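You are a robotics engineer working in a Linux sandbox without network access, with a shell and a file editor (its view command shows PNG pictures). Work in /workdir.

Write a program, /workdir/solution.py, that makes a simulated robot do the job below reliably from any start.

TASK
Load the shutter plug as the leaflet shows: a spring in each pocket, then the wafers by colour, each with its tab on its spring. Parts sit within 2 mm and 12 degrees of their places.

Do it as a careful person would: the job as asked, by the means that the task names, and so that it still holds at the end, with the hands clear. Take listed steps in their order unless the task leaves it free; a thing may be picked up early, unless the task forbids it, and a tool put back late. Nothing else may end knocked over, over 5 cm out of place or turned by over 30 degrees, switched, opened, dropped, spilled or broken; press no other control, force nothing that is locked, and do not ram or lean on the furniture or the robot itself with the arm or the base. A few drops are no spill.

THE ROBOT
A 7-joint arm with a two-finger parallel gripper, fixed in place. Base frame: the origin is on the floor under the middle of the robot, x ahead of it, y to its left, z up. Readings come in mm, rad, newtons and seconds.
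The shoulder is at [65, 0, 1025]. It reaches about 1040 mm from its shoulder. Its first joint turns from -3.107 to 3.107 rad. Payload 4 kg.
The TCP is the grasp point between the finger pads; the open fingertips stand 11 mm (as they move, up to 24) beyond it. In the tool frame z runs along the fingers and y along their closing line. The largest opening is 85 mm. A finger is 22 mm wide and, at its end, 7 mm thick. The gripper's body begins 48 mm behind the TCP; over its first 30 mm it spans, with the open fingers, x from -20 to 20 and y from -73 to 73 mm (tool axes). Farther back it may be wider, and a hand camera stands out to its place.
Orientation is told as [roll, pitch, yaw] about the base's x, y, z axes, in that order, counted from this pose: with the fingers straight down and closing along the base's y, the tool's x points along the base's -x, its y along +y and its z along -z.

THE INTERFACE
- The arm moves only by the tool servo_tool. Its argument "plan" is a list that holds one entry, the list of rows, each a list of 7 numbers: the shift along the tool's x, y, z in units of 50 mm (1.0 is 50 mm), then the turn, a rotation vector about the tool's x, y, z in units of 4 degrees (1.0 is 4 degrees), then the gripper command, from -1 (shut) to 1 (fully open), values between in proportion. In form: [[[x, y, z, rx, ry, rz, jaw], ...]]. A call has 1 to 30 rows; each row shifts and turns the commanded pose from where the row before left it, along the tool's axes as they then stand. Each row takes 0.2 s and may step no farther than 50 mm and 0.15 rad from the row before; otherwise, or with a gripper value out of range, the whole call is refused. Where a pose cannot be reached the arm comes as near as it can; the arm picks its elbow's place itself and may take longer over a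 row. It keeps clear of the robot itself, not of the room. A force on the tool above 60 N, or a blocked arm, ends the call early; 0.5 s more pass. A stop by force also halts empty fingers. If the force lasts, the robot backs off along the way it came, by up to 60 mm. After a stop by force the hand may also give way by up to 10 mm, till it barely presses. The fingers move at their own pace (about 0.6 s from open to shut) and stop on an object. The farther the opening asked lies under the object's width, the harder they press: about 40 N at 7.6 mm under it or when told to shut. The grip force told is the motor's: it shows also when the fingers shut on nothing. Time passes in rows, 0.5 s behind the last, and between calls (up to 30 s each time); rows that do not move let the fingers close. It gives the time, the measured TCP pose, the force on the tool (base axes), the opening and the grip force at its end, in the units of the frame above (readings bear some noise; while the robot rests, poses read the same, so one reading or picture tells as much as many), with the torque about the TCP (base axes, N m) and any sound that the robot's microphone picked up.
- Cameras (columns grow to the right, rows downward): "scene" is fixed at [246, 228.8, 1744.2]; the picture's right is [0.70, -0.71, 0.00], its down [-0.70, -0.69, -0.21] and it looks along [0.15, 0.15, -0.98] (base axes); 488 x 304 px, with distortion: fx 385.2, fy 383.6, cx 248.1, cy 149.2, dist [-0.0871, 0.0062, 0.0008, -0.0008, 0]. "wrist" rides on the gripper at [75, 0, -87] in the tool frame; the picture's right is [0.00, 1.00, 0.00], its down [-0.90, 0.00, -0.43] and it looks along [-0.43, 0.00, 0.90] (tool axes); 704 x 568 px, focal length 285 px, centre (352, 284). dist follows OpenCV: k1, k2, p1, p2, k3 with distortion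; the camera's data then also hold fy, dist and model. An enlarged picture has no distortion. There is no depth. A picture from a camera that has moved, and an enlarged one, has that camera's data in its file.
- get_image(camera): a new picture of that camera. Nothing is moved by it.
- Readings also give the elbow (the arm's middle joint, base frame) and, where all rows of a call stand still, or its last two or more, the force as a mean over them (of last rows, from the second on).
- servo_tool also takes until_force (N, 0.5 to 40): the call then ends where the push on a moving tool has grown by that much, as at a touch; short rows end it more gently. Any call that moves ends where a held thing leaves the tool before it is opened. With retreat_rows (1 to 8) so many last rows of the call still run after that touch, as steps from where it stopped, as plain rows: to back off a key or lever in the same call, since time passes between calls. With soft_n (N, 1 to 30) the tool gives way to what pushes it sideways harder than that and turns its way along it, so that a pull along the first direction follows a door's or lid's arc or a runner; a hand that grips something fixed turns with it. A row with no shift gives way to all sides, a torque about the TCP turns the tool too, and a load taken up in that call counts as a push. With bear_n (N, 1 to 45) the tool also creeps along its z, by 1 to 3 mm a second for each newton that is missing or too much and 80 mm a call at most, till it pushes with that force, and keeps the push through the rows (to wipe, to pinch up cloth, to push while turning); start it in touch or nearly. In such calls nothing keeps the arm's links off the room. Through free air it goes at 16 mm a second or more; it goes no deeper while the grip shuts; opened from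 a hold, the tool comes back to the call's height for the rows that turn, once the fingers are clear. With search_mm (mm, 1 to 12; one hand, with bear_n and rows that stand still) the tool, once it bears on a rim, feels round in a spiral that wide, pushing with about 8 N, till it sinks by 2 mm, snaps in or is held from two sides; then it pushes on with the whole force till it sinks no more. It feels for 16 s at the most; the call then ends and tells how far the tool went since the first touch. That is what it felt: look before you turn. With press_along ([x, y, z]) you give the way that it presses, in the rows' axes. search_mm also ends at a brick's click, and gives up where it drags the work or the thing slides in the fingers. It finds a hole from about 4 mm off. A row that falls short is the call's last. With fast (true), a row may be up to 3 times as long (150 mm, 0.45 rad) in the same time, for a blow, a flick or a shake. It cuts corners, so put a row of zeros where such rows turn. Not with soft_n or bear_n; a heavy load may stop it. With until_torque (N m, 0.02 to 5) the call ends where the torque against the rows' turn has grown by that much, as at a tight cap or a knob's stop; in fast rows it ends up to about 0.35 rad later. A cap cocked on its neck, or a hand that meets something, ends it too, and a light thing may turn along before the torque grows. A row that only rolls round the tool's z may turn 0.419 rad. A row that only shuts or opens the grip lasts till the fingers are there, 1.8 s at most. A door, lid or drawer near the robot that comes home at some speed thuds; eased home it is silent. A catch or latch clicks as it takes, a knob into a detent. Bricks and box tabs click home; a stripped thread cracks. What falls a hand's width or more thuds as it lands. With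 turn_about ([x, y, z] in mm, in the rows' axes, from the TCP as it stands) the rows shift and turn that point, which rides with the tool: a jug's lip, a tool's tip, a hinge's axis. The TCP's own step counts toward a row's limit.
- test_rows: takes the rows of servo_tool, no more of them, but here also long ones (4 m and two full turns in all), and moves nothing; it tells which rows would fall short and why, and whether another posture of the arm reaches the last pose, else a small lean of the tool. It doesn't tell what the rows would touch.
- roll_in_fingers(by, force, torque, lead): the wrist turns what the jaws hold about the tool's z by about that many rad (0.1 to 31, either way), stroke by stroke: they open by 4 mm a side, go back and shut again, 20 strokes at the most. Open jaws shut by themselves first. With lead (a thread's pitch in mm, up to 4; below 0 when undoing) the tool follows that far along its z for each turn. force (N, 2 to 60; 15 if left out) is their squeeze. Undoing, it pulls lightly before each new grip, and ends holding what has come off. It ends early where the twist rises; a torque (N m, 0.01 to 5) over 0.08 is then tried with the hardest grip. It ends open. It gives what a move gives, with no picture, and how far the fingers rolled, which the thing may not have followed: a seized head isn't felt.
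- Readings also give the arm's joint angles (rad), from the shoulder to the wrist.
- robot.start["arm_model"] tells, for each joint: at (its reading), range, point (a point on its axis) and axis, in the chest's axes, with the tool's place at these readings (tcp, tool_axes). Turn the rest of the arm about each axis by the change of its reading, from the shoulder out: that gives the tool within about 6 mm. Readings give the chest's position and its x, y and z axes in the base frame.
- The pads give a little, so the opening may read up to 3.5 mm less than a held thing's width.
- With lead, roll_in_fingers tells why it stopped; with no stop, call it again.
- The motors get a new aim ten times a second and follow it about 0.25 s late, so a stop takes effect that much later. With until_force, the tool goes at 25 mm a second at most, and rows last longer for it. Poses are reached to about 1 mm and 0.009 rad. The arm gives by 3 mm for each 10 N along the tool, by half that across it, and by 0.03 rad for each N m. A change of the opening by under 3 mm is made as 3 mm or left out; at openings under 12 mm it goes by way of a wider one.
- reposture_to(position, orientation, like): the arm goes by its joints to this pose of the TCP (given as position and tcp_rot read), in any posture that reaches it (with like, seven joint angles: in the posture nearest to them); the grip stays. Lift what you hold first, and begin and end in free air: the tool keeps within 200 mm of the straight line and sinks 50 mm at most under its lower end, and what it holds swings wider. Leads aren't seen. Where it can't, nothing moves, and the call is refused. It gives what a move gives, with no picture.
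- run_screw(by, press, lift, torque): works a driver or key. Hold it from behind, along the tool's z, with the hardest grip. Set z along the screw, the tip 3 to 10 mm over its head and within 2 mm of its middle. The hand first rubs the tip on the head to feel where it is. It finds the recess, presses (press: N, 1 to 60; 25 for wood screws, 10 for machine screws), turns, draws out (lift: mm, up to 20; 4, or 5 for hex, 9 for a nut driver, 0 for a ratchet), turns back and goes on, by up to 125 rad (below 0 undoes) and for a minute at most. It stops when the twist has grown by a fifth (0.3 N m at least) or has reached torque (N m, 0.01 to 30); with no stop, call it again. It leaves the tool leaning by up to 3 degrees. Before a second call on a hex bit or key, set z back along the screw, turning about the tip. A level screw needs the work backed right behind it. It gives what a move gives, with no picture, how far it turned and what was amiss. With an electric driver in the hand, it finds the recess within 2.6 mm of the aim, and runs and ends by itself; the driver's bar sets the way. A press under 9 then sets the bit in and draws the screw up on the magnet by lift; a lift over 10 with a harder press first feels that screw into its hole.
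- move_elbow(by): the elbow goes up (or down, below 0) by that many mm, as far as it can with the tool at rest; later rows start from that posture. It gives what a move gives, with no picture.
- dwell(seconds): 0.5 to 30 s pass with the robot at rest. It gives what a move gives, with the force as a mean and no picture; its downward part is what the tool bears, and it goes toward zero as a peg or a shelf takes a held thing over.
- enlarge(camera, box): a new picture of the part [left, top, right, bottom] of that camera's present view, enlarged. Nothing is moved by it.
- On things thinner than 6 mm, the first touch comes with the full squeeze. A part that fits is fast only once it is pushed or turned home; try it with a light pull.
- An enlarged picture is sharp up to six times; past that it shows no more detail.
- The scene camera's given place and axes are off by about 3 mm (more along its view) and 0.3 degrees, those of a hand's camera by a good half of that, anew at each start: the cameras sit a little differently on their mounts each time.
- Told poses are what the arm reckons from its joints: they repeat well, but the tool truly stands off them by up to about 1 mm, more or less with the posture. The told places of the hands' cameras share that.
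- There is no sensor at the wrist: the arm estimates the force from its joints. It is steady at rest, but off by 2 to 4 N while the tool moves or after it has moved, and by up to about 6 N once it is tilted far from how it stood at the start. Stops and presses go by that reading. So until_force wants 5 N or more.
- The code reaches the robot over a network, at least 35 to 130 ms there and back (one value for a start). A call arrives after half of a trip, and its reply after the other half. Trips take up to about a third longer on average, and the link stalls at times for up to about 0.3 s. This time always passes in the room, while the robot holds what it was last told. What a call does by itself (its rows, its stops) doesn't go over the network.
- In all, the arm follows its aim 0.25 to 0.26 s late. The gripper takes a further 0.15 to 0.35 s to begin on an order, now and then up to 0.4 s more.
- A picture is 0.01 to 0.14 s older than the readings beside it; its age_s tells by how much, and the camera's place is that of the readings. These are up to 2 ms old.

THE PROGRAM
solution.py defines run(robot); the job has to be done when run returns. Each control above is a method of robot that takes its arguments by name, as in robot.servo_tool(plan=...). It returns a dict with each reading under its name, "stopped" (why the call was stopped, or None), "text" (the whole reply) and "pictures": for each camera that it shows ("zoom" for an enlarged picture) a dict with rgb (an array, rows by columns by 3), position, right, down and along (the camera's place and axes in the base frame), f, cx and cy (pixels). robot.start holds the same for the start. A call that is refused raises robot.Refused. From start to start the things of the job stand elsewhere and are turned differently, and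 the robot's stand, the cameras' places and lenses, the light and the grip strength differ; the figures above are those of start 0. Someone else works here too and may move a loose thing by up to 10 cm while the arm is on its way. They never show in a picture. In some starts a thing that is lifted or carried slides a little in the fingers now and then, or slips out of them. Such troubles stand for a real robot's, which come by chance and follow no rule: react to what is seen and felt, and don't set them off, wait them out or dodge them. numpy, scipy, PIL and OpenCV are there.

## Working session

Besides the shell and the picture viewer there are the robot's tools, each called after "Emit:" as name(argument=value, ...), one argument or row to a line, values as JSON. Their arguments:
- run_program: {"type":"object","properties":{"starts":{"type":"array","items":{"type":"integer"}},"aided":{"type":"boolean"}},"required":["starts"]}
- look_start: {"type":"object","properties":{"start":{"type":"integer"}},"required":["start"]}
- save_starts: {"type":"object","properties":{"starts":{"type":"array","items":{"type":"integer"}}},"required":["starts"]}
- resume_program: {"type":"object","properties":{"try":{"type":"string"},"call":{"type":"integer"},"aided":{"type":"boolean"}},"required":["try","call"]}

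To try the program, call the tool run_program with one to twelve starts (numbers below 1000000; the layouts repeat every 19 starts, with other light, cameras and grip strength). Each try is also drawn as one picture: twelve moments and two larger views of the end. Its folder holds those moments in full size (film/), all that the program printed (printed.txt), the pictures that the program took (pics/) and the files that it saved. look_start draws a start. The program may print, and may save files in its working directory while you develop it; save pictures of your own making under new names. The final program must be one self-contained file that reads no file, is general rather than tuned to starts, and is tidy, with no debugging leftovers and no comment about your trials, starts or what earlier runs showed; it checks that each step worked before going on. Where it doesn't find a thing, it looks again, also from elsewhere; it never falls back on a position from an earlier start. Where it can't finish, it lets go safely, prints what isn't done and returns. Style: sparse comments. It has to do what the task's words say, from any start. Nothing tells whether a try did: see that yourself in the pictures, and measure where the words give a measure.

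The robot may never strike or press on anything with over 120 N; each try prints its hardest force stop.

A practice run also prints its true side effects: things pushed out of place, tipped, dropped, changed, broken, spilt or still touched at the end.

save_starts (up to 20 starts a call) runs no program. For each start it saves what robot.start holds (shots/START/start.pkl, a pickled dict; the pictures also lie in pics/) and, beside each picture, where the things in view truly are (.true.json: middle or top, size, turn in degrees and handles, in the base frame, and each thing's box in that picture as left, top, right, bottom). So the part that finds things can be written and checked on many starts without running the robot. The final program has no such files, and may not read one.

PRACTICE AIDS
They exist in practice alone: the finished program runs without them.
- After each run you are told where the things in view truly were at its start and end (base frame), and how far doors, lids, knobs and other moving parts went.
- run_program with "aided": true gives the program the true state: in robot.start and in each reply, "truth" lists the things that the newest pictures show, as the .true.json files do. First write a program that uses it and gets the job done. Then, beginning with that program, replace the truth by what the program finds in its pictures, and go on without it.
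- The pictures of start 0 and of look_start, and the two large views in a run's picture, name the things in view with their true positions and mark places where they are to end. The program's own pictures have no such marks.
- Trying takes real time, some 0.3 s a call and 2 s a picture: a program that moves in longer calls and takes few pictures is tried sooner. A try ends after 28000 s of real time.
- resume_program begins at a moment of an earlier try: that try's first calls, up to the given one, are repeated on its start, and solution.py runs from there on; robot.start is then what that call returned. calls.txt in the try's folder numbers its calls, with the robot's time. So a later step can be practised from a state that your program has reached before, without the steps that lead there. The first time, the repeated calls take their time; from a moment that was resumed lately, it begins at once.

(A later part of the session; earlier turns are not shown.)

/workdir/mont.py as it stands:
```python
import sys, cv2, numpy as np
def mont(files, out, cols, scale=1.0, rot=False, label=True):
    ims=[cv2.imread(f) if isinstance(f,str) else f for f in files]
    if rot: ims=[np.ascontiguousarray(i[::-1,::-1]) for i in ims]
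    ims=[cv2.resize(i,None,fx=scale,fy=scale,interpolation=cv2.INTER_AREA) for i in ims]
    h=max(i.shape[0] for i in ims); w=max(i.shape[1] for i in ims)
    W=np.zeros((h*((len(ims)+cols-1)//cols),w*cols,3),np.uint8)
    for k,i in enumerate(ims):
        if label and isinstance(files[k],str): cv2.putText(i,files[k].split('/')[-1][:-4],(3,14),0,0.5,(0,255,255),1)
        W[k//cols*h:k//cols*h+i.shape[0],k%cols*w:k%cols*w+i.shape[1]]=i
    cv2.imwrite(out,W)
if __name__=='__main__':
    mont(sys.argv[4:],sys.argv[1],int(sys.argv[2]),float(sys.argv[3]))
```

View /tmp/a.png

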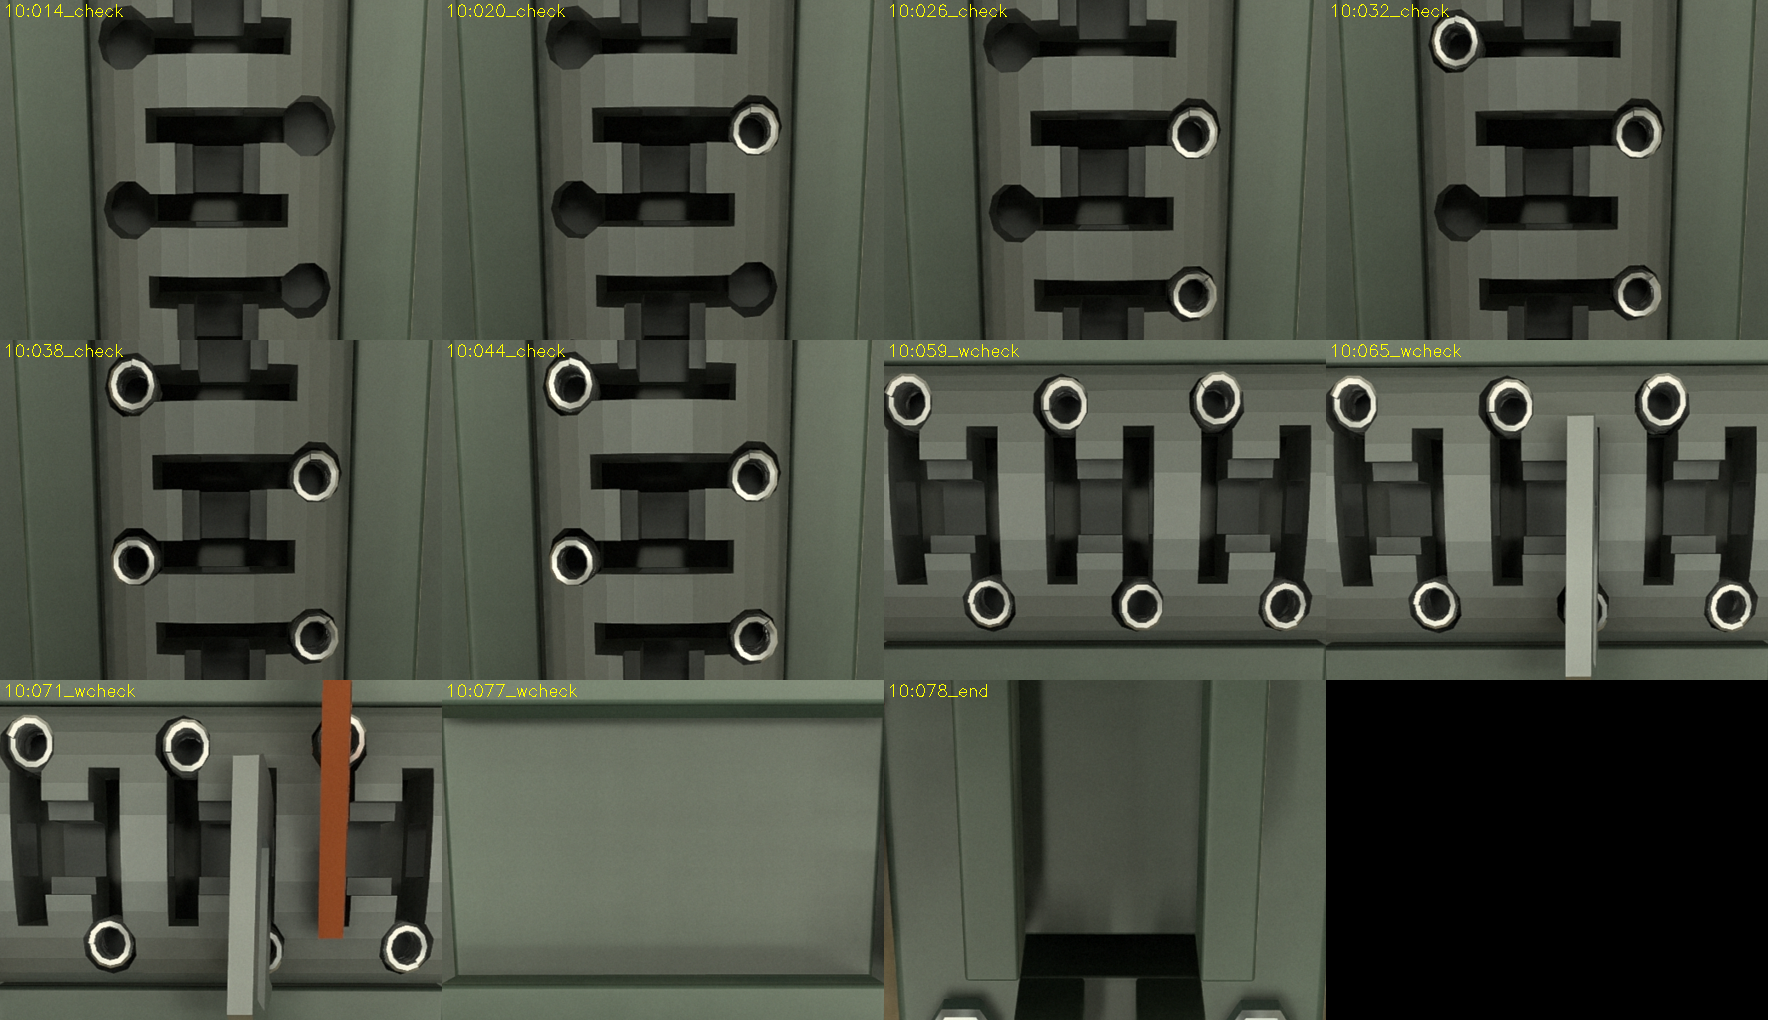

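```bash
cd /workdir; cat src/a_head.py src/b_see.py
```

```text
"""Loads the shutter plug: six springs into the pockets, then six wafers by colour."""
import cv2
import numpy as np
from scipy.ndimage import gaussian_filter1d, map_coordinates
from scipy.optimize import least_squares
from scipy.spatial.transform import Rotation as Rot

FLIP = np.diag([-1.0, 1.0, -1.0])
UP = np.array([0.0, 0.0, 1.0])
CAM_AT = np.array([75.1, 0.0, -87.9])
CAM_AXES = np.array([[0, 1, 0], [-0.9025, 0, -0.4307], [-0.4307, 0, 0.9025]]).T
TIP = 24.0


def rz(deg):
    return Rot.from_euler('z', deg, degrees=True).as_matrix()


def down(yaw, lean=0.0):
    return rz(yaw) @ FLIP @ Rot.from_euler('y', lean, degrees=True).as_matrix()


def wrap(deg):
    return (deg + 180) % 360 - 180


def unit(v):
    return v / np.linalg.norm(v, axis=-1, keepdims=True)


def blur(img, sigma):
    return cv2.GaussianBlur(img, (0, 0), sigma)


class View:
    """A picture with its camera's place."""

    def __init__(self, pic, at, axes):
        self.rgb = pic['rgb'].astype(np.float32)
        self.grey = self.rgb.mean(2)
        self.f = np.array([pic['f'], pic.get('fy', pic['f'])])
        self.c = np.array([pic['cx'], pic['cy']]) - 0.5
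        self.at, self.axes = np.asarray(at, float), axes

    def px(self, points):
        q = (np.asarray(points) - self.at) @ self.axes
        return self.c + self.f * q[..., :2] / np.maximum(q[..., 2:], 1e-3)

    def ray(self, uv):
        return self.axes @ np.append((np.asarray(uv) - self.c) / self.f, 1.0)

    def lift(self, point, z):
        """The point at height z on the line of sight through the given one."""
        return self.at + (point - self.at) * (z - self.at[2]) / (point[2] - self.at[2])

    def sample(self, points, img=None):
        uv = self.px(points).astype(np.float32)
        return cv2.remap(self.rgb if img is None else img, uv[..., 0], uv[..., 1], cv2.INTER_LINEAR,
                         borderMode=cv2.BORDER_REPLICATE)

    def inside(self, points, margin=0):
        uv = self.px(points)
        return ((uv >= margin) & (uv < np.array(self.grey.shape[::-1]) - 1 - margin)).all(-1)


def edge_offsets(img, uv, normal, span):
    """Where brightness rises most steeply along each normal, and how steeply."""
    t = np.arange(-span, span + 0.01, 0.5)
    line = uv[:, None] + normal[:, None] * t[None, :, None]
    side = normal[:, None, ::-1] * [-1, 1]
    profile = np.mean([map_coordinates(img, (line + k * side).T[::-1], order=1, mode='nearest').T
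                       for k in (-2, -1, 0, 1, 2)], axis=0)
    rise = gaussian_filter1d(profile, 2, axis=1, order=1, mode='nearest') * 2
    k, i = np.clip(rise.argmax(1), 1, len(t) - 2), np.arange(len(uv))
    a, b, c = rise[i, k - 1], rise[i, k], rise[i, k + 1]
    return t[k] + 0.5 * np.clip(0.5 * (a - c) / np.minimum(a - 2 * b + c, -1e-9), -1, 1), b


def fit_edges(view, model, x, reach, stiff=0.0):
    """Fits model(x) -> (edge points, steps toward their bright side); x[:3] is a shift.

    Returns x and the share of the points that lie on an edge.
    """
    img = np.log(view.grey + 12)

    def shown(x):
        points, steps = model(x)
        uv = view.px(points)
        return uv, unit(view.px(points + 0.02 * steps) - uv)

    x = np.array(x, float)
    if reach:
        gy, gx = (np.clip(g, -0.04, 0.04) for g in np.gradient(blur(img, 2.5)))
        uv, normal = shown(x)
        shifts = np.mgrid[-reach:reach + 1:3, -reach:reach + 1:3].reshape(2, -1).T
        u, v = np.clip(uv.round().astype(int) + shifts[:, None], 0, np.array(img.shape[::-1]) - 1).T
        best = shifts[(gx[v, u].T @ normal[:, 0] + gy[v, u].T @ normal[:, 1]).argmax()]
        depth = (model(x)[0].mean(0) - view.at) @ view.axes[:, 2]
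        x[:3] += view.axes[:, :2] @ (best / view.f) * depth
    start = x.copy()
    for span in (9, 5, 3):
        uv, normal = shown(x)
        off, rise = edge_offsets(img, uv, normal, span)
        seen = (rise > 0.015) & view.inside(model(x)[0], 3)
        if seen.sum() < 12:
            return x, 0.0
        goal = uv + normal * off[:, None]
        misfit = lambda x: ((view.px(model(x)[0]) - goal) * normal).sum(1)[seen]
        x = least_squares(lambda x: np.append(misfit(x), stiff * (x - start)), x, loss='cauchy', f_scale=0.7).x
    return x, float((abs(misfit(x)) < 1.2).sum() / len(seen))


def find_mount(pic):
    """The hand camera's true place in the tool frame, from the side faces of the shut fingers."""
    rows = []
    for s in (-1, 1):
        rows += [(s * 5.7, z, -s, 0) for z in np.arange(-11, 6, 0.5)]
        rows += [(s * 5.7, z, s, 0) for z in np.arange(14, 20, 0.5)]
        rows += [(s * y, -13.35, 0, 1) for y in np.arange(1.6, 5.3, 0.2)]
        rows += [(s * y, 20.7, 0, 1) for y in np.arange(0.1, 5.3, 0.3)]
    rows = np.array(rows)
    points, steps = np.insert(rows[:, :2], 0, 11, axis=1), np.insert(rows[:, 2:], 0, 0, axis=1)
    model = lambda x: (points * [1, 1 + x[3] / 5.7, 1] + x[:3], steps)
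    view = View(pic, CAM_AT, CAM_AXES)
    x, share = max((fit_edges(view, model, [-d / 2, 0, d, 0], 90) for d in (0, -3, 3)), key=lambda fit: fit[1])
    return CAM_AT - x[:3], share, x


PITCH, PLUG_R, POCKET_Y, AXIS_HEIGHT = 6.5, 11.0, 7.8, 36.0


def side_of(slot):
    return 1 if slot % 2 == 0 else -1


def slot_edges():
    """Rims of the slots and pockets in the plug's frame: x from the blue end, y to the first pocket."""
    rows = []
    for slot in range(6):
        x, s = (slot - 2.5) * PITCH, side_of(slot)
        for y in np.arange(-5.5, 5.3, 0.5):
            rows.append((x - s * 1.3, s * y, -s, 0))
            if abs(y) > 3.9:
                rows.append((x + s * 1.3, s * y, s, 0))
        rows += [(x + d, -s * 6.05, 0, -s) for d in (-0.7, -0.35, 0, 0.35, 0.7)]
        for a in np.radians(np.arange(-130, 131, 10)):
            rows.append((x + 2.3 * np.sin(a), s * (POCKET_Y + 2.3 * np.cos(a)), np.sin(a), s * np.cos(a)))
    x, y, nx, ny = np.array(rows).T
    z = np.sqrt(PLUG_R ** 2 - y ** 2)
    return np.stack([x, y, z], 1), np.stack([nx, ny, -ny * y / z], 1)


def fit_plug(view, centre, yaw, reach):
    points, steps = slot_edges()
    facing = (unit(points * [0, 1, 1]) * unit((view.at - centre) @ rz(yaw))).sum(1) > 0.3
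    points, steps = points[facing], steps[facing]
    x, share = fit_edges(view, lambda x: (points @ rz(x[3]).T + x[:3], steps @ rz(x[3]).T), [*centre, yaw], reach)
    return x[:3], x[3], share


class Map:
    """A picture laid flat on the level plane through centre; its axes are turned by yaw."""

    def __init__(self, view, centre, yaw, half, res):
        self.centre, self.axes, self.res = np.array(centre, float), rz(yaw)[:, :2], res
        self.mid = np.round(np.broadcast_to(half, 2) / res)
        cols, rows = np.meshgrid(np.arange(2 * self.mid[0] + 1), np.arange(2 * self.mid[1] + 1))
        self.points = self.place(np.stack([cols, rows], -1))
        shrink = res * view.f[0] / np.linalg.norm(self.centre - view.at)
        self.rgb = view.sample(self.points, blur(view.rgb, 0.4 * shrink) if shrink > 1.3 else None)
        self.grey = self.rgb.mean(2)
        self.seen = view.inside(self.points)

    def place(self, cell):
        return self.centre + (np.asarray(cell) - self.mid) * self.res @ self.axes.T

    def away(self, point):
        return np.linalg.norm((self.points - point)[..., :2], axis=-1)

    def disc(self, width):
        return cv2.getStructuringElement(cv2.MORPH_ELLIPSE, (int(width / self.res) | 1,) * 2)


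def warmth(rgb):
    return np.log((rgb[..., 0] + 4) / (rgb[..., 2] + 4))


def peaks(score, least, apart, most=40):
    """Local maxima as (score, [column, row]), the best first."""
    score, found = score.copy(), []
    while len(found) < most:
        _, top, _, cell = cv2.minMaxLoc(score)
        if top < least:
            break
        found.append((top, np.array(cell, float)))
        cv2.circle(score, cell, int(apart), -1e9, -1)
    return found


def turned(shape, deg, half, res):
    """A square template of shape(x, y), turned by deg."""
    t = np.arange(-round(half / res), round(half / res) + 1) * res
    x, y = np.meshgrid(t, t)
    c, s = np.cos(np.radians(deg)), np.sin(np.radians(deg))
    return shape(c * x + s * y, c * y - s * x).astype(np.float32)


def best_turn(img, shape, angles, half, res, allowed=None):
    """(score, cell, angle) where the turned template answers most strongly."""
    best = (-np.inf, None, None)
    for deg in angles:
        score = cv2.filter2D(img, -1, turned(shape, deg, half, res), borderType=cv2.BORDER_REPLICATE)
        _, top, _, cell = cv2.minMaxLoc(score, None if allowed is None else allowed.astype(np.uint8))
        if top > best[0]:
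            best = (top, np.array(cell, float), deg)
    return best


def contrast(inner, outer):
    """A template that gives the mean over inner less the mean over the rest of outer."""
    rest = outer & ~inner
    return inner / inner.sum() - rest / rest.sum()


def blue_spots(view, bench):
    """Places that may be the plug's blue end, the nearest to the robot first."""
    flat = Map(view, np.append(view.at[:2], bench + 45), 0, 450, 1.5)
    blue = (warmth(flat.rgb) < -0.55) & (flat.rgb[..., 2] > 45) & flat.seen
    count, _, stats, cells = cv2.connectedComponentsWithStats(blue.astype(np.uint8))
    spots = [flat.place(cells[k]) for k in range(1, count) if 40 < stats[k, cv2.CC_STAT_AREA] * flat.res ** 2 < 600]
    return sorted(spots, key=np.linalg.norm)


def slot_pattern(x, y):
    holes = np.zeros(x.shape, bool)
    for slot in range(6):
        dx = x - (slot - 2.5) * PITCH
        holes |= (abs(dx) < 1.3) & (abs(y) < 6) | (np.hypot(dx, y - side_of(slot) * POCKET_Y) < 2.3)
    return contrast(holes, (abs(x) < 21) & (abs(y) < 10.5))


def rough_plug(view, ring):
    """Centre and yaw of the slot pattern beside the blue end."""
    flat = Map(view, ring, 0, 60, 0.4)
    _, cell, yaw = best_turn(-np.log(flat.grey + 12), slot_pattern, range(0, 180, 3), 24, flat.res,
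                             abs(flat.away(ring) - 26) < 10)
    centre = flat.place(cell)
    if (centre - ring) @ rz(yaw)[:, 0] < 0:
        yaw -= 180
    return centre - 9 * UP, yaw


class Wood:
    """Tells the bench top from the things on it by its colour."""

    def __init__(self, rgb):
        warm = warmth(rgb)
        wood = warm > np.percentile(warm, 70) - 0.2
        self.warm, self.level = np.median(warm[wood]), np.median(rgb.mean(-1)[wood])

    def other(self, flat):
        rgb = blur(flat.rgb, 0.8)
        return ((warmth(rgb) < self.warm - 0.27) | (rgb.mean(2) < 0.4 * self.level)) & flat.seen

    def dark(self, flat):
        return self.other(flat) & (flat.grey < 0.85 * self.level)

    def paper(self, flat):
        return (warmth(flat.rgb) < self.warm - 0.2) & (flat.grey > 1.15 * self.level) & flat.seen


def glints(flat, wood):
    """How much fine bright wire there is round each cell."""
    blue = flat.rgb[..., 2]
    wire = cv2.morphologyEx(blur(blue, 0.6), cv2.MORPH_TOPHAT, flat.disc(1.7)) / wood.level
    return blur(wire, 1.3 / flat.res)


def spring_spots(view, bench, wood):
    """(score, place) of what may be springs on the bench."""
    middle = view.lift(view.at + view.ray(np.array(view.grey.shape[::-1]) / 2), bench + 8)
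    flat = Map(view, middle, 0, 0.68 * (view.at[2] - bench) * 704 / view.f[0], 0.33)
    paper, other = wood.paper(flat), wood.other(flat)
    spots = []
    for score, cell in peaks(glints(flat, wood) * view.inside(flat.points, 8), 0.04, 10 / flat.res, 25):
        near = (flat.away(flat.place(cell)) < 35) & flat.seen
        if paper[near].mean() < 0.08 and other[near].mean() < 0.85:
            spots.append((score, flat.place(cell)))
    return spots


def ring_at(view, near, reach):
    """Centre of the coil seen end-on at the height of near, and how clearly it shows."""
    flat = Map(view, near, 0, reach + 4, 0.08)
    img = np.log(blur(flat.rgb[..., 2], 0.8) + 12)
    shape = lambda x, y: contrast(abs(np.hypot(x, y) - 1.8) < 0.27, abs(np.hypot(x, y) - 1.8) < 0.85)
    _, cell, _ = best_turn(img, shape, [0], 2.8, flat.res, flat.away(near) < reach)
    a = np.radians(np.arange(0, 360, 10))
    band = lambda *radii: np.mean([map_coordinates(img, cell[::-1, None] + r / flat.res * np.array(
        [np.sin(a), np.cos(a)]), order=1) for r in radii], axis=0)
    rise = band(1.65, 1.8, 1.95) - (band(0.9, 1.1) + band(2.4, 2.6)) / 2
    return flat.place(cell), np.percentile(rise, 25)


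def coil_at(view, near, reach, wood):
    """Centre and yaw of a spring that lies on its side, and how clearly it shows."""
    flat = Map(view, near, 0, reach + 9, 0.15)
    blue = flat.rgb[..., 2]
    wire = np.minimum(cv2.morphologyEx(blur(blue, 0.6), cv2.MORPH_TOPHAT, flat.disc(1.7)) / wood.level, 0.2)
    shape = lambda x, y: contrast((abs(x) < 5.5) & (abs(y) < 2.1), (abs(x) < 7.5) & (abs(y) < 4.1))
    score, cell, yaw = best_turn(wire, shape, range(0, 180, 3), 8.6, flat.res, flat.away(near) < reach)
    return flat.place(cell), yaw, score


RACK_HEIGHT, RACK_PITCH, WAFER_TOP = 19.0, 28.0, 34.0


def rack_shape(x, y):
    return contrast((abs(x) < 86) & (abs(y) < 18), (abs(x) < 96) & (abs(y) < 28))


def find_rack(view, near, wood):
    """Centre of the top and yaw of the long dark wafer rack, or None."""
    flat = Map(view, near, 0, 330, 2.0)
    dark = cv2.morphologyEx(wood.dark(flat).astype(np.uint8), cv2.MORPH_CLOSE, flat.disc(10)).astype(np.float32)
    _, cell, yaw = best_turn(dark, rack_shape, range(0, 180, 5), 101, flat.res)
    score, cell, yaw = best_turn(dark, rack_shape, np.arange(yaw - 4, yaw + 4.1), 101, flat.res,
                                 flat.away(flat.place(cell)) < 15)
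    x, y, _ = np.moveaxis((flat.points - flat.place(cell)) @ rz(yaw), -1, 0)
    ends = min(dark[(abs(x - end) < 6) & (abs(y) < 15)].mean() for end in (-76, 76))
    return (flat.place(cell), yaw) if score > 0.55 and ends > 0.6 else None


def metal_of(rgb, neutral):
    """Names a wafer's colour, given a grey thing's colour in the same light."""
    r, g, b = np.log((np.asarray(rgb) + 3) / (np.asarray(neutral) + 3))
    if r - b < 0.35:
        return 'steel'
    return 'copper' if r - g > 0.45 * (r - b) else 'brass'


def wafer_from_above(view, near, yaw, wood):
    """The wafer that stands in the rack near a place: (top's middle, yaw, side of its tab, metal) or None."""
    def rack_sides(x):
        points = np.array([(u, s * 18.0, 0) for u in np.arange(-14, 14.1) for s in (-1, 1)])
        return points @ rz(x[3]).T + x[:3], np.sign(points * [0, 1, 0]) @ rz(x[3]).T

    floor = near - (WAFER_TOP - RACK_HEIGHT) * UP
    x, share = fit_edges(view, rack_sides, [*floor, yaw], 60, np.array([0.01, 0.01, 3, 0.01]))
    line, yaw = x[:3], x[3]
    flat = Map(view, near, yaw, 20, 0.1)
    across = (flat.points - line) @ rz(yaw)[:, 1]
    neutral = np.median(flat.rgb[(abs(across) < 12) & (flat.away(near) < 12)], axis=0)
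    bright = np.minimum(np.linalg.norm(np.log((flat.rgb + 8) / (neutral + 8)).clip(0), axis=2), 0.8)
    shape = lambda x, y: contrast((abs(x) < 1) & (abs(y) < 7.1), (abs(x) < 2.2) & (abs(y) < 8.3))
    score, cell, turn = best_turn(bright, shape, np.arange(-4, 4.1), 9, flat.res,
                                  (abs(across) < 3) & (flat.away(near) < 10))
    centre = flat.place(cell)
    offset = (centre - line) @ rz(yaw)[:, 1]
    body = centre - np.sign(offset) * 1.4 * rz(yaw)[:, 1]
    u, v, _ = np.moveaxis((flat.points - centre) @ rz(yaw + turn), -1, 0)
    top = flat.rgb[(abs(u) < 0.7) & (abs(v) < 6.5)]
    top = top[np.argsort(top.max(1))[:len(top) // 2]]
    info = dict(share=share, score=score, offset=offset, turn=turn, rgb=np.median(top, axis=0), neutral=neutral)
    return body, yaw, int(np.sign(offset)), metal_of(np.median(top, axis=0), neutral), info
```

```bash
cd /workdir; cat src/c_arm.py src/x_test.py src/z_dev.py; cat dv.py ld.py; ls runs/019_start10 | head -150
```

```text
def azimuth(point):
    return np.degrees(np.arctan2(point[1], point[0] - 60))


def jaw_for(gap):
    return gap / 42.5 - 1


class Arm:
    """Moves the tool, keeps track of the commanded pose and takes pictures."""

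    def __init__(self, robot):
        self.robot, self.mount, self.jaw = robot, CAM_AT, 1.0
        self.read(robot.start, sync=True)

    def read(self, reply, sync=False):
        self.reply, self.gap = reply, reply['finger_gap']
        self.p = np.array(reply['position'], float)
        self.R = Rot.from_euler('xyz', reply['tcp_rot']).as_matrix() @ FLIP
        if sync or reply['stopped']:
            self.aim_p, self.aim_R = self.p.copy(), self.R.copy()

    def at(self, offset):
        return self.p + self.R @ np.asarray(offset, float)

    def row(self, shift=(0, 0, 0), turn=(0, 0, 0)):
        shift, turn = np.round(shift, 1), np.round(turn, 1)
        self.aim_p = self.aim_p + self.aim_R @ shift
        self.aim_R = self.aim_R @ Rot.from_rotvec(turn, degrees=True).as_matrix()
        return [float(v) for v in (*(shift / 50), *(turn / 4), self.jaw)]

    def send(self, rows, hold=2, **options):
        """Runs the rows; False if the call was stopped."""
        rows = rows + [self.row()] * hold
        for k in range(0, len(rows), 30):
            self.read(self.robot.servo_tool(plan=[rows[k:k + 30]], **options))
            if self.reply['stopped']:
                return False
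        return True

    def path(self, p, yaw, lean, step):
        p0, R0 = self.aim_p, self.aim_R
        turn, tilt = 0.0, np.zeros(3)
        if yaw is not None:
            # Turn the way round that keeps the last joint in its range.
            wrist = np.degrees(self.reply['joint angles'][6]) - 180 + azimuth(p0)
            now = wrist + wrap(np.degrees(np.arctan2(-R0[0, 1], R0[1, 1])) - wrist)
            turn = azimuth(p) - 180 + wrap(yaw - azimuth(p) + 180) - now
            tilt = Rot.from_matrix(R0.T @ down(now, lean)).as_rotvec(degrees=True)
        count = int(np.ceil(max(1, np.linalg.norm(p - p0) / step, np.hypot(turn, np.linalg.norm(tilt)) / 8)))
        rows = []
        for f in np.arange(1, count + 1) / count:
            R = rz(turn * f) @ R0 @ Rot.from_rotvec(tilt * f, degrees=True).as_matrix()
            rows.append(self.row(self.aim_R.T @ (p0 + (p - p0) * f - self.aim_p),
                                 Rot.from_matrix(self.aim_R.T @ R).as_rotvec(degrees=True)))
        return rows

    def go(self, p, yaw=None, lean=0.0, step=45, hold=2):
        """A straight move through free air; True once the tool is there."""
        p = np.asarray(p, float)
        for _ in range(3):
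            if not self.send(self.path(p, yaw, lean, step), hold):
                return False
            off = self.R.T @ (self.p - self.aim_p)
            twist = Rot.from_matrix(self.aim_R.T @ self.R).as_rotvec()
            if np.linalg.norm(off) > 4 or np.linalg.norm(twist) > 0.03:
                self.send([], 4)
                if np.linalg.norm(self.p - self.aim_p) > 4:
                    self.resync()
                    return False
                continue
            self.aim_p = self.aim_p + self.R @ (off - off.clip(-0.5, 0.5))
            self.aim_R = self.aim_R @ Rot.from_rotvec(twist - twist.clip(-0.0045, 0.0045)).as_matrix()
            if np.linalg.norm(self.p - p) < 1.6:
                return True
        return False

    def resync(self):
        """Takes the commanded pose back to where the tool is."""
        self.send(self.path(self.p, None, 0, 45))

    def shift(self, x, y, z, step=3, hold=2):
        """A slow move by whole millimetres along the tool's axes; gives how far it fell short."""
        before, way = self.p, np.array([x, y, z], float)
        count = int(np.ceil(abs(way).max() / step))
        marks = np.round(way * np.arange(count + 1)[:, None] / count)
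        self.send([self.row(d) for d in np.diff(marks, axis=0)], hold)
        return way - self.R.T @ (self.p - before)

    def align(self, offset, goal):
        """Brings a point of the tool to the goal, level with it to a tenth of a millimetre.

        The motors take whole millimetres, so the rest is made by a short rise with the tool tilted.
        """
        before = self.p
        self.send([self.row((0.5, 0.5, 0.5))], 3)
        rows = [self.row(np.where(self.R.T @ (self.p - before) > 0.5, 0.2, -0.2))]
        for _ in range(3):
            miss = self.R.T @ (goal - self.at(offset))
            if not rows and abs(miss[:2]).max() < 0.25 and abs(miss[2]) < 0.75:
                break
            whole = np.round(miss)
            tilt = np.round(2 * np.degrees((miss - whole)[:2] / 10)) / 2
            turn = np.array([tilt[1], -tilt[0], 0])
            rows += [self.row((0, 0, -4)), self.row(turn=turn), self.row((0, 0, -10)), self.row(turn=-turn),
                     self.row(whole * [1, 1, 0]), self.row((0, 0, 10)), self.row((0, 0, 4 + whole[2]))]
            if not self.send(rows, 3):
                return False
            rows = []
        self.aim_p = self.p.copy()
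        return True

    def grip(self, gap):
        self.jaw = jaw_for(gap)
        self.send([], 6)

    def look(self, point=None, width=118):
        """A picture from the hand camera; with a point, enlarged round it."""
        if point is None:
            pic = self.robot.get_image(camera='wrist')['pictures']['wrist']
        else:
            pic = self.zoom(self.R.T @ (point - self.p), width)
        return View(pic, self.at(self.mount), self.R @ CAM_AXES)

    def zoom(self, offset, width):
        wide = self.robot.start['pictures']['wrist']
        size = np.array(wide['rgb'].shape[1::-1])
        box = np.round(width * size / size[0])
        corner = np.clip(np.round(View(wide, self.mount, CAM_AXES).px(offset) - box / 2), 0, size - box)
        reply = self.robot.enlarge(camera='wrist', box=[int(v) for v in (*corner, *(corner + box))])
        return reply['pictures']['zoom']


SPRING_AT = np.array([7.5, 0, TIP + 6.5])
WAFER_AT = np.array([6.0, 0, TIP - 5])
CODE = ('copper', 'brass', 'steel', 'steel', 'copper', 'brass')
def run(robot):
    a = Arm(robot)
    aim = robot.start['pictures']['scene']; spot = aim['position'] + aim['along'] * (740 - aim['position'][2]) / aim['along'][2]
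    if abs(a.reply['joint angles'][2]) > 0.6:
        a.read(robot.reposture_to(position=[380, 300, 1040], orientation=[0, 0, -1.57], like=[0.75, 0.3, 0, 1.5, 0, 1.35, 0.8]), True)
    a.jaw = -1
    a.go([*spot[:2], 1040], -135)
    tag('fing'); a.mount, share, _ = find_mount(a.zoom([11, 0, 10], 118)); print('mount', a.mount, share)
    a.grip(85); tag('over'); over = a.look()
    for ring in blue_spots(over, 740):
        v = a.look(ring); c, yaw = rough_plug(v, ring); c, yaw, share = fit_plug(v, c, yaw, 12); print('plug', c, yaw, share)
        if share > 0.6: break
    f = Map(over, c - 36 * UP, yaw, (200, 100), 1.5); wood = Wood(f.rgb[f.seen])
    def above(P, z, y):
        if a.p[2] < 830: a.go([*a.p[:2], 830])
        a.go(np.append(P[:2], z) - down(y) @ a.mount, y)
    def plugfit(y):
        cs = []
        for h in (36, 24):
            a.go(c + (24 + h) * UP - down(y) @ [10, 0, 0], y, hold=3); tag('plug')
            cs.append(fit_plug(a.look(c + 10 * UP), c, yaw, 45)); print('fit', cs[-1])
        return np.mean([k[0] for k in cs], 0), np.mean([k[1] for k in cs])
    a.go(c + 120 * UP, yaw); c, yaw = plugfit(yaw); bench = c[2] - 36; B = rz(yaw); a.go(a.p + 60 * UP)
    spots = []
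    for x, y in ((-100, 20), (-260, 20), (-260, -100), (-100, -100)):
        P = c + B @ [x, y, -36]; above(P, bench + 250, yaw - 90); tag('tile'); spots += spring_spots(a.look(P, 264), bench, wood)
    spots = [(s, p) for s, p in spots if not (abs((p - c) @ B)[:2] < [54, 36]).all()]
    keep = []
    for s, p in sorted(spots, key=lambda k: -k[0]):
        if all(np.linalg.norm(p - q) > 10 for q in keep): keep.append(p); print('spot', round(s, 2), (p - c) @ B)
    for slot in (0, 2, 4, 1, 3, 5):
        if not keep: break
        P = keep.pop(0); a.jaw = jaw_for(14)
        above(P, bench + 168, yaw); tag('spring'); v = a.look(P); P, clear = ring_at(v, np.append(P[:2], bench + 10.2), 6); print('ring', P, clear, coil_at(v, np.append(P[:2], bench + 2), 6, wood))
        tag('wide'); a.look()
        foot = np.append(P[:2], bench)
        a.go(foot + 50 * UP - a.R @ SPRING_AT); a.go(foot + 16 * UP - a.R @ SPRING_AT); a.align(SPRING_AT, foot + 16 * UP); print('down', a.shift(0, 0, 16, 4))
        held = a.R.T @ (foot - a.p); a.grip(0); print('held', held, a.gap); held[1] = 0
        tag('held0'); a.look(a.at(held))
        a.shift(0, 0, -12, 4, 0); a.go(a.aim_p + 50 * UP); print('lifted', a.gap, a.reply['stopped']); tag('held1'); a.look(a.at(held))
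        if a.gap < 3: continue
        s = side_of(slot); goal = c + B @ [(slot - 2.5) * PITCH, s * (POCKET_Y + 1.7), 13.9]
        a.go(goal + 12 * UP - down(yaw) @ held, yaw); a.go(goal - a.R @ held); a.align(held, goal); tag('held2'); a.look(a.at(held))
        print('slot', slot, 'at', (a.at(held) - c) @ B, a.gap)
        for d in ((0, 0, 6), (0, -2 * s, 0), (0, 0, 3)): print('   ', d, a.shift(*d, 2), (a.at(held) - c) @ B, a.reply['contact_force'])
        a.grip(14); a.shift(0, 0, -20, 5, 0)
        above(c, c[2] + 145, yaw); tag('check'); v = a.look(c + 9 * UP); P, clear = ring_at(v, c + B @ [(slot - 2.5) * PITCH, s * POCKET_Y, 8.5], 2); print('   in pocket', (P - c) @ B, clear)
    a.jaw = 1; a.go(c + 100 * UP, yaw - 90); a.go(c + 55 * UP - a.R @ [10, 0, 0], hold=3); tag('plug'); fit = fit_plug(a.look(c + 10 * UP), c, yaw, 30); print('fit', fit); c = fit[0]
    rack = find_rack(over, c - 17 * UP, wood); print('rack', rack)
    if rack is None: return
    rc, ry = rack; ry = yaw + (ry - yaw + 90) % 180 - 90
    for slot, k in enumerate((4, 0, 2, 3, 5, 1)):
        a.jaw = jaw_for(14); P = rc + rz(ry) @ [(k - 2.5) * RACK_PITCH, 0, 15]; y = ry - 90 * side_of(slot)
        above(P, bench + 180, y); tag('wafer'); P, ry2, tab, metal, info = wafer_from_above(a.look(P), P, ry, wood); print('wafer', P, ry2, tab, metal, info)
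        y = ry2 - 90 * side_of(slot)
        a.go(P + 30 * UP - down(y) @ WAFER_AT, y); a.go(P + 10 * UP - a.R @ WAFER_AT); a.align(WAFER_AT, P + 10 * UP); tag('pre'); a.look(P - 4 * UP); print('down', a.shift(0, 0, 10, 4))
        held = a.R.T @ (P - 22 * UP - a.p); a.grip(0); print('held', held, a.gap); held[1] = 0
        tag('wheld0'); a.look(a.at(held))
        a.shift(0, 0, -12, 3, 0); a.go(a.aim_p + 40 * UP); print('lifted', a.gap, a.reply['stopped']); tag('wheld1'); a.look(a.at(held))
        if a.gap < 1: continue
        goal = c + B @ [(slot - 2.5) * PITCH, 0, 13.5]
        a.go(goal + 20 * UP - down(yaw - 90) @ held, yaw - 90); a.go(goal - a.R @ held); a.align(held, goal); tag('wheld2'); a.look(a.at(held))
        print('slot', slot, 'at', (a.at(held) - c) @ B, a.gap)
        for d in (4, 3, 3, 3, 3):
            short = a.shift(0, 0, d, 2); print('   ', d, short, (a.at(held) - c) @ B, a.reply['contact_force'])
            if short[2] > 2: break
        a.grip(14); a.shift(0, 0, -20, 5, 0)
        above(c, c[2] + 145, yaw - 90); tag('wcheck'); a.look(c + 9 * UP)
    a.jaw = 1; a.go(c + 70 * UP - down(yaw) @ [10, 0, 0], yaw); tag('end'); a.look(c + 9 * UP); a.go(a.p + 100 * UP)


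import sys, pickle, traceback, time
_tag = ['v']; _n = [0]
def tag(t): _tag[0] = t
_zoom, _look, _run = Arm.zoom, Arm.look, run
def _look2(self, *a, **k):
    v = _look(self, *a, **k); _n[0] += 1
    name = _tag[0] if _tag[0] != 'v' else sys._getframe(1).f_code.co_name; _tag[0] = 'v'
    name = f'v{_n[0]:03d}_{name}'
    cv2.imwrite(name + '.png', v.rgb[..., ::-1].astype(np.uint8))
    pickle.dump(dict(f=v.f[0], cx=v.c[0] + .5, cy=v.c[1] + .5, at=v.at, axes=v.axes, p=self.p, R=self.R, mount=self.mount, gap=self.gap), open(name + '.pkl', 'wb'))
    print(f'      [{name} t={self.reply["t"]}]')
    return v
Arm.look = _look2
_read = Arm.read
def _read2(self, reply, sync=False):
    _read(self, reply, sync)
    if reply['stopped']: print('   STOP', reply['t'], reply['stopped'], reply['position'], reply['finger_gap'])
Arm.read = _read2
def run(robot):
    out = sys.stdout; sys.stdout = open('log.txt', 'w', buffering=1); np.set_printoptions(suppress=True, precision=2, linewidth=200, legacy='1.25')
    t0 = time.time()
    try: _run(robot)
    except Exception: traceback.print_exc(file=sys.stdout); out.write('CRASH\n')
    print('real time', time.time() - t0); sys.stdout = out
import sys
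from ld import *
def view(f):
    import importlib
    d=load(f[:-4]+'.pkl'); d['rgb']=cv2.imread(f[:-4]+'.png')[...,::-1]; return d
if __name__=='__main__':
    # run pattern cols w h scale
    r,pat,cols,w,h,s=sys.argv[1:7]; fs=sorted(f for p in pat.split(',') for f in glob.glob(f'/workdir/runs/{r}/v*_{p}.png'))
    a,b=(int(sys.argv[7]),int(sys.argv[8])) if len(sys.argv)>7 else (0,999)
    fs=[f for f in fs if a<=int(f.split('/')[-1][1:4])<=b]
    mont([lab(crop(cv2.imread(f),int(w),int(h),float(s)),f.split('/')[-2].split('start')[1]+':'+f.split('/')[-1][1:-4][:12]) for f in fs],'/tmp/a.png',int(cols))
import pickle, glob, numpy as np, cv2, json
from mont import mont
def load(f): return pickle.load(open(f,'rb'))
def bgr(f): 
    p=load(f) if isinstance(f,str) else f
    return np.ascontiguousarray(p['rgb'][...,::-1])
def lab(im,t): im=im.copy(); cv2.putText(im,str(t),(3,16),0,0.55,(0,255,255),1); return im
def crop(im,w,h,s=1,du=0,dv=0):
    H,W=im.shape[:2]; return cv2.resize(im[H//2+dv-h//2:H//2+dv+h//2,W//2+du-w//2:W//2+du+w//2],None,fx=s,fy=s,interpolation=cv2.INTER_CUBIC)
def runs(*n): return sorted([d for k in n for d in glob.glob(f'/workdir/runs/{k:03d}_start*')],key=lambda d:int(d.split('start')[-1]))
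calls.txt
film
film.png
log.txt
pics
printed.txt
solution.py
v001_over.pkl
v001_over.png
v002_run.pkl
v002_run.png
v003_plug.pkl
v003_plug.png
v004_plug.pkl
v004_plug.png
v005_tile.pkl
v005_tile.png
v006_tile.pkl
v006_tile.png
v007_tile.pkl
v007_tile.png
v008_tile.pkl
v008_tile.png
v009_spring.pkl
v009_spring.png
v010_wide.pkl
v010_wide.png
v011_held0.pkl
v011_held0.png
v012_held1.pkl
v012_held1.png
v013_held2.pkl
v013_held2.png
v014_check.pkl
v014_check.png
v015_spring.pkl
v015_spring.png
v016_wide.pkl
v016_wide.png
v017_held0.pkl
v017_held0.png
v018_held1.pkl
v018_held1.png
v019_held2.pkl
v019_held2.png
v020_check.pkl
v020_check.png
v021_spring.pkl
v021_spring.png
v022_wide.pkl
v022_wide.png
v023_held0.pkl
v023_held0.png
v024_held1.pkl
v024_held1.png
v025_held2.pkl
v025_held2.png
v026_check.pkl
v026_check.png
v027_spring.pkl
v027_spring.png
v028_wide.pkl
v028_wide.png
v029_held0.pkl
v029_held0.png
v030_held1.pkl
v030_held1.png
v031_held2.pkl
v031_held2.png
v032_check.pkl
v032_check.png
v033_spring.pkl
v033_spring.png
v034_wide.pkl
v034_wide.png
v035_held0.pkl
v035_held0.png
v036_held1.pkl
v036_held1.png
v037_held2.pkl
v037_held2.png
v038_check.pkl
v038_check.png
v039_spring.pkl
v039_spring.png
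v040_wide.pkl
v040_wide.png
v041_held0.pkl
v041_held0.png
v042_held1.pkl
v042_held1.png
v043_held2.pkl
v043_held2.png
v044_check.pkl
v044_check.png
v045_plug.pkl
v045_plug.png
v046_wafer.pkl
v046_wafer.png
v047_pre.pkl
v047_pre.png
v048_wheld0.pkl
v048_wheld0.png
v049_wheld1.pkl
v049_wheld1.png
v050_wafer.pkl
v050_wafer.png
v051_pre.pkl
v051_pre.png
v052_wheld0.pkl
v052_wheld0.png
v053_wheld1.pkl
v053_wheld1.png
v054_wafer.pkl
v054_wafer.png
v055_pre.pkl
v055_pre.png
v056_wheld0.pkl
v056_wheld0.png
v057_wheld1.pkl
v057_wheld1.png
v058_wheld2.pkl
v058_wheld2.png
v059_wcheck.pkl
v059_wcheck.png
v060_wafer.pkl
v060_wafer.png
v061_pre.pkl
v061_pre.png
v062_wheld0.pkl
v062_wheld0.png
v063_wheld1.pkl
v063_wheld1.png
v064_wheld2.pkl
v064_wheld2.png
v065_wcheck.pkl
v065_wcheck.png
v066_wafer.pkl
v066_wafer.png
v067_pre.pkl
v067_pre.png
v068_wheld0.pkl
v068_wheld0.png
v069_wheld1.pkl
v069_wheld1.png
v070_wheld2.pkl
v070_wheld2.png
v071_wcheck.pkl
v071_wcheck.png
v072_wafer.pkl
```

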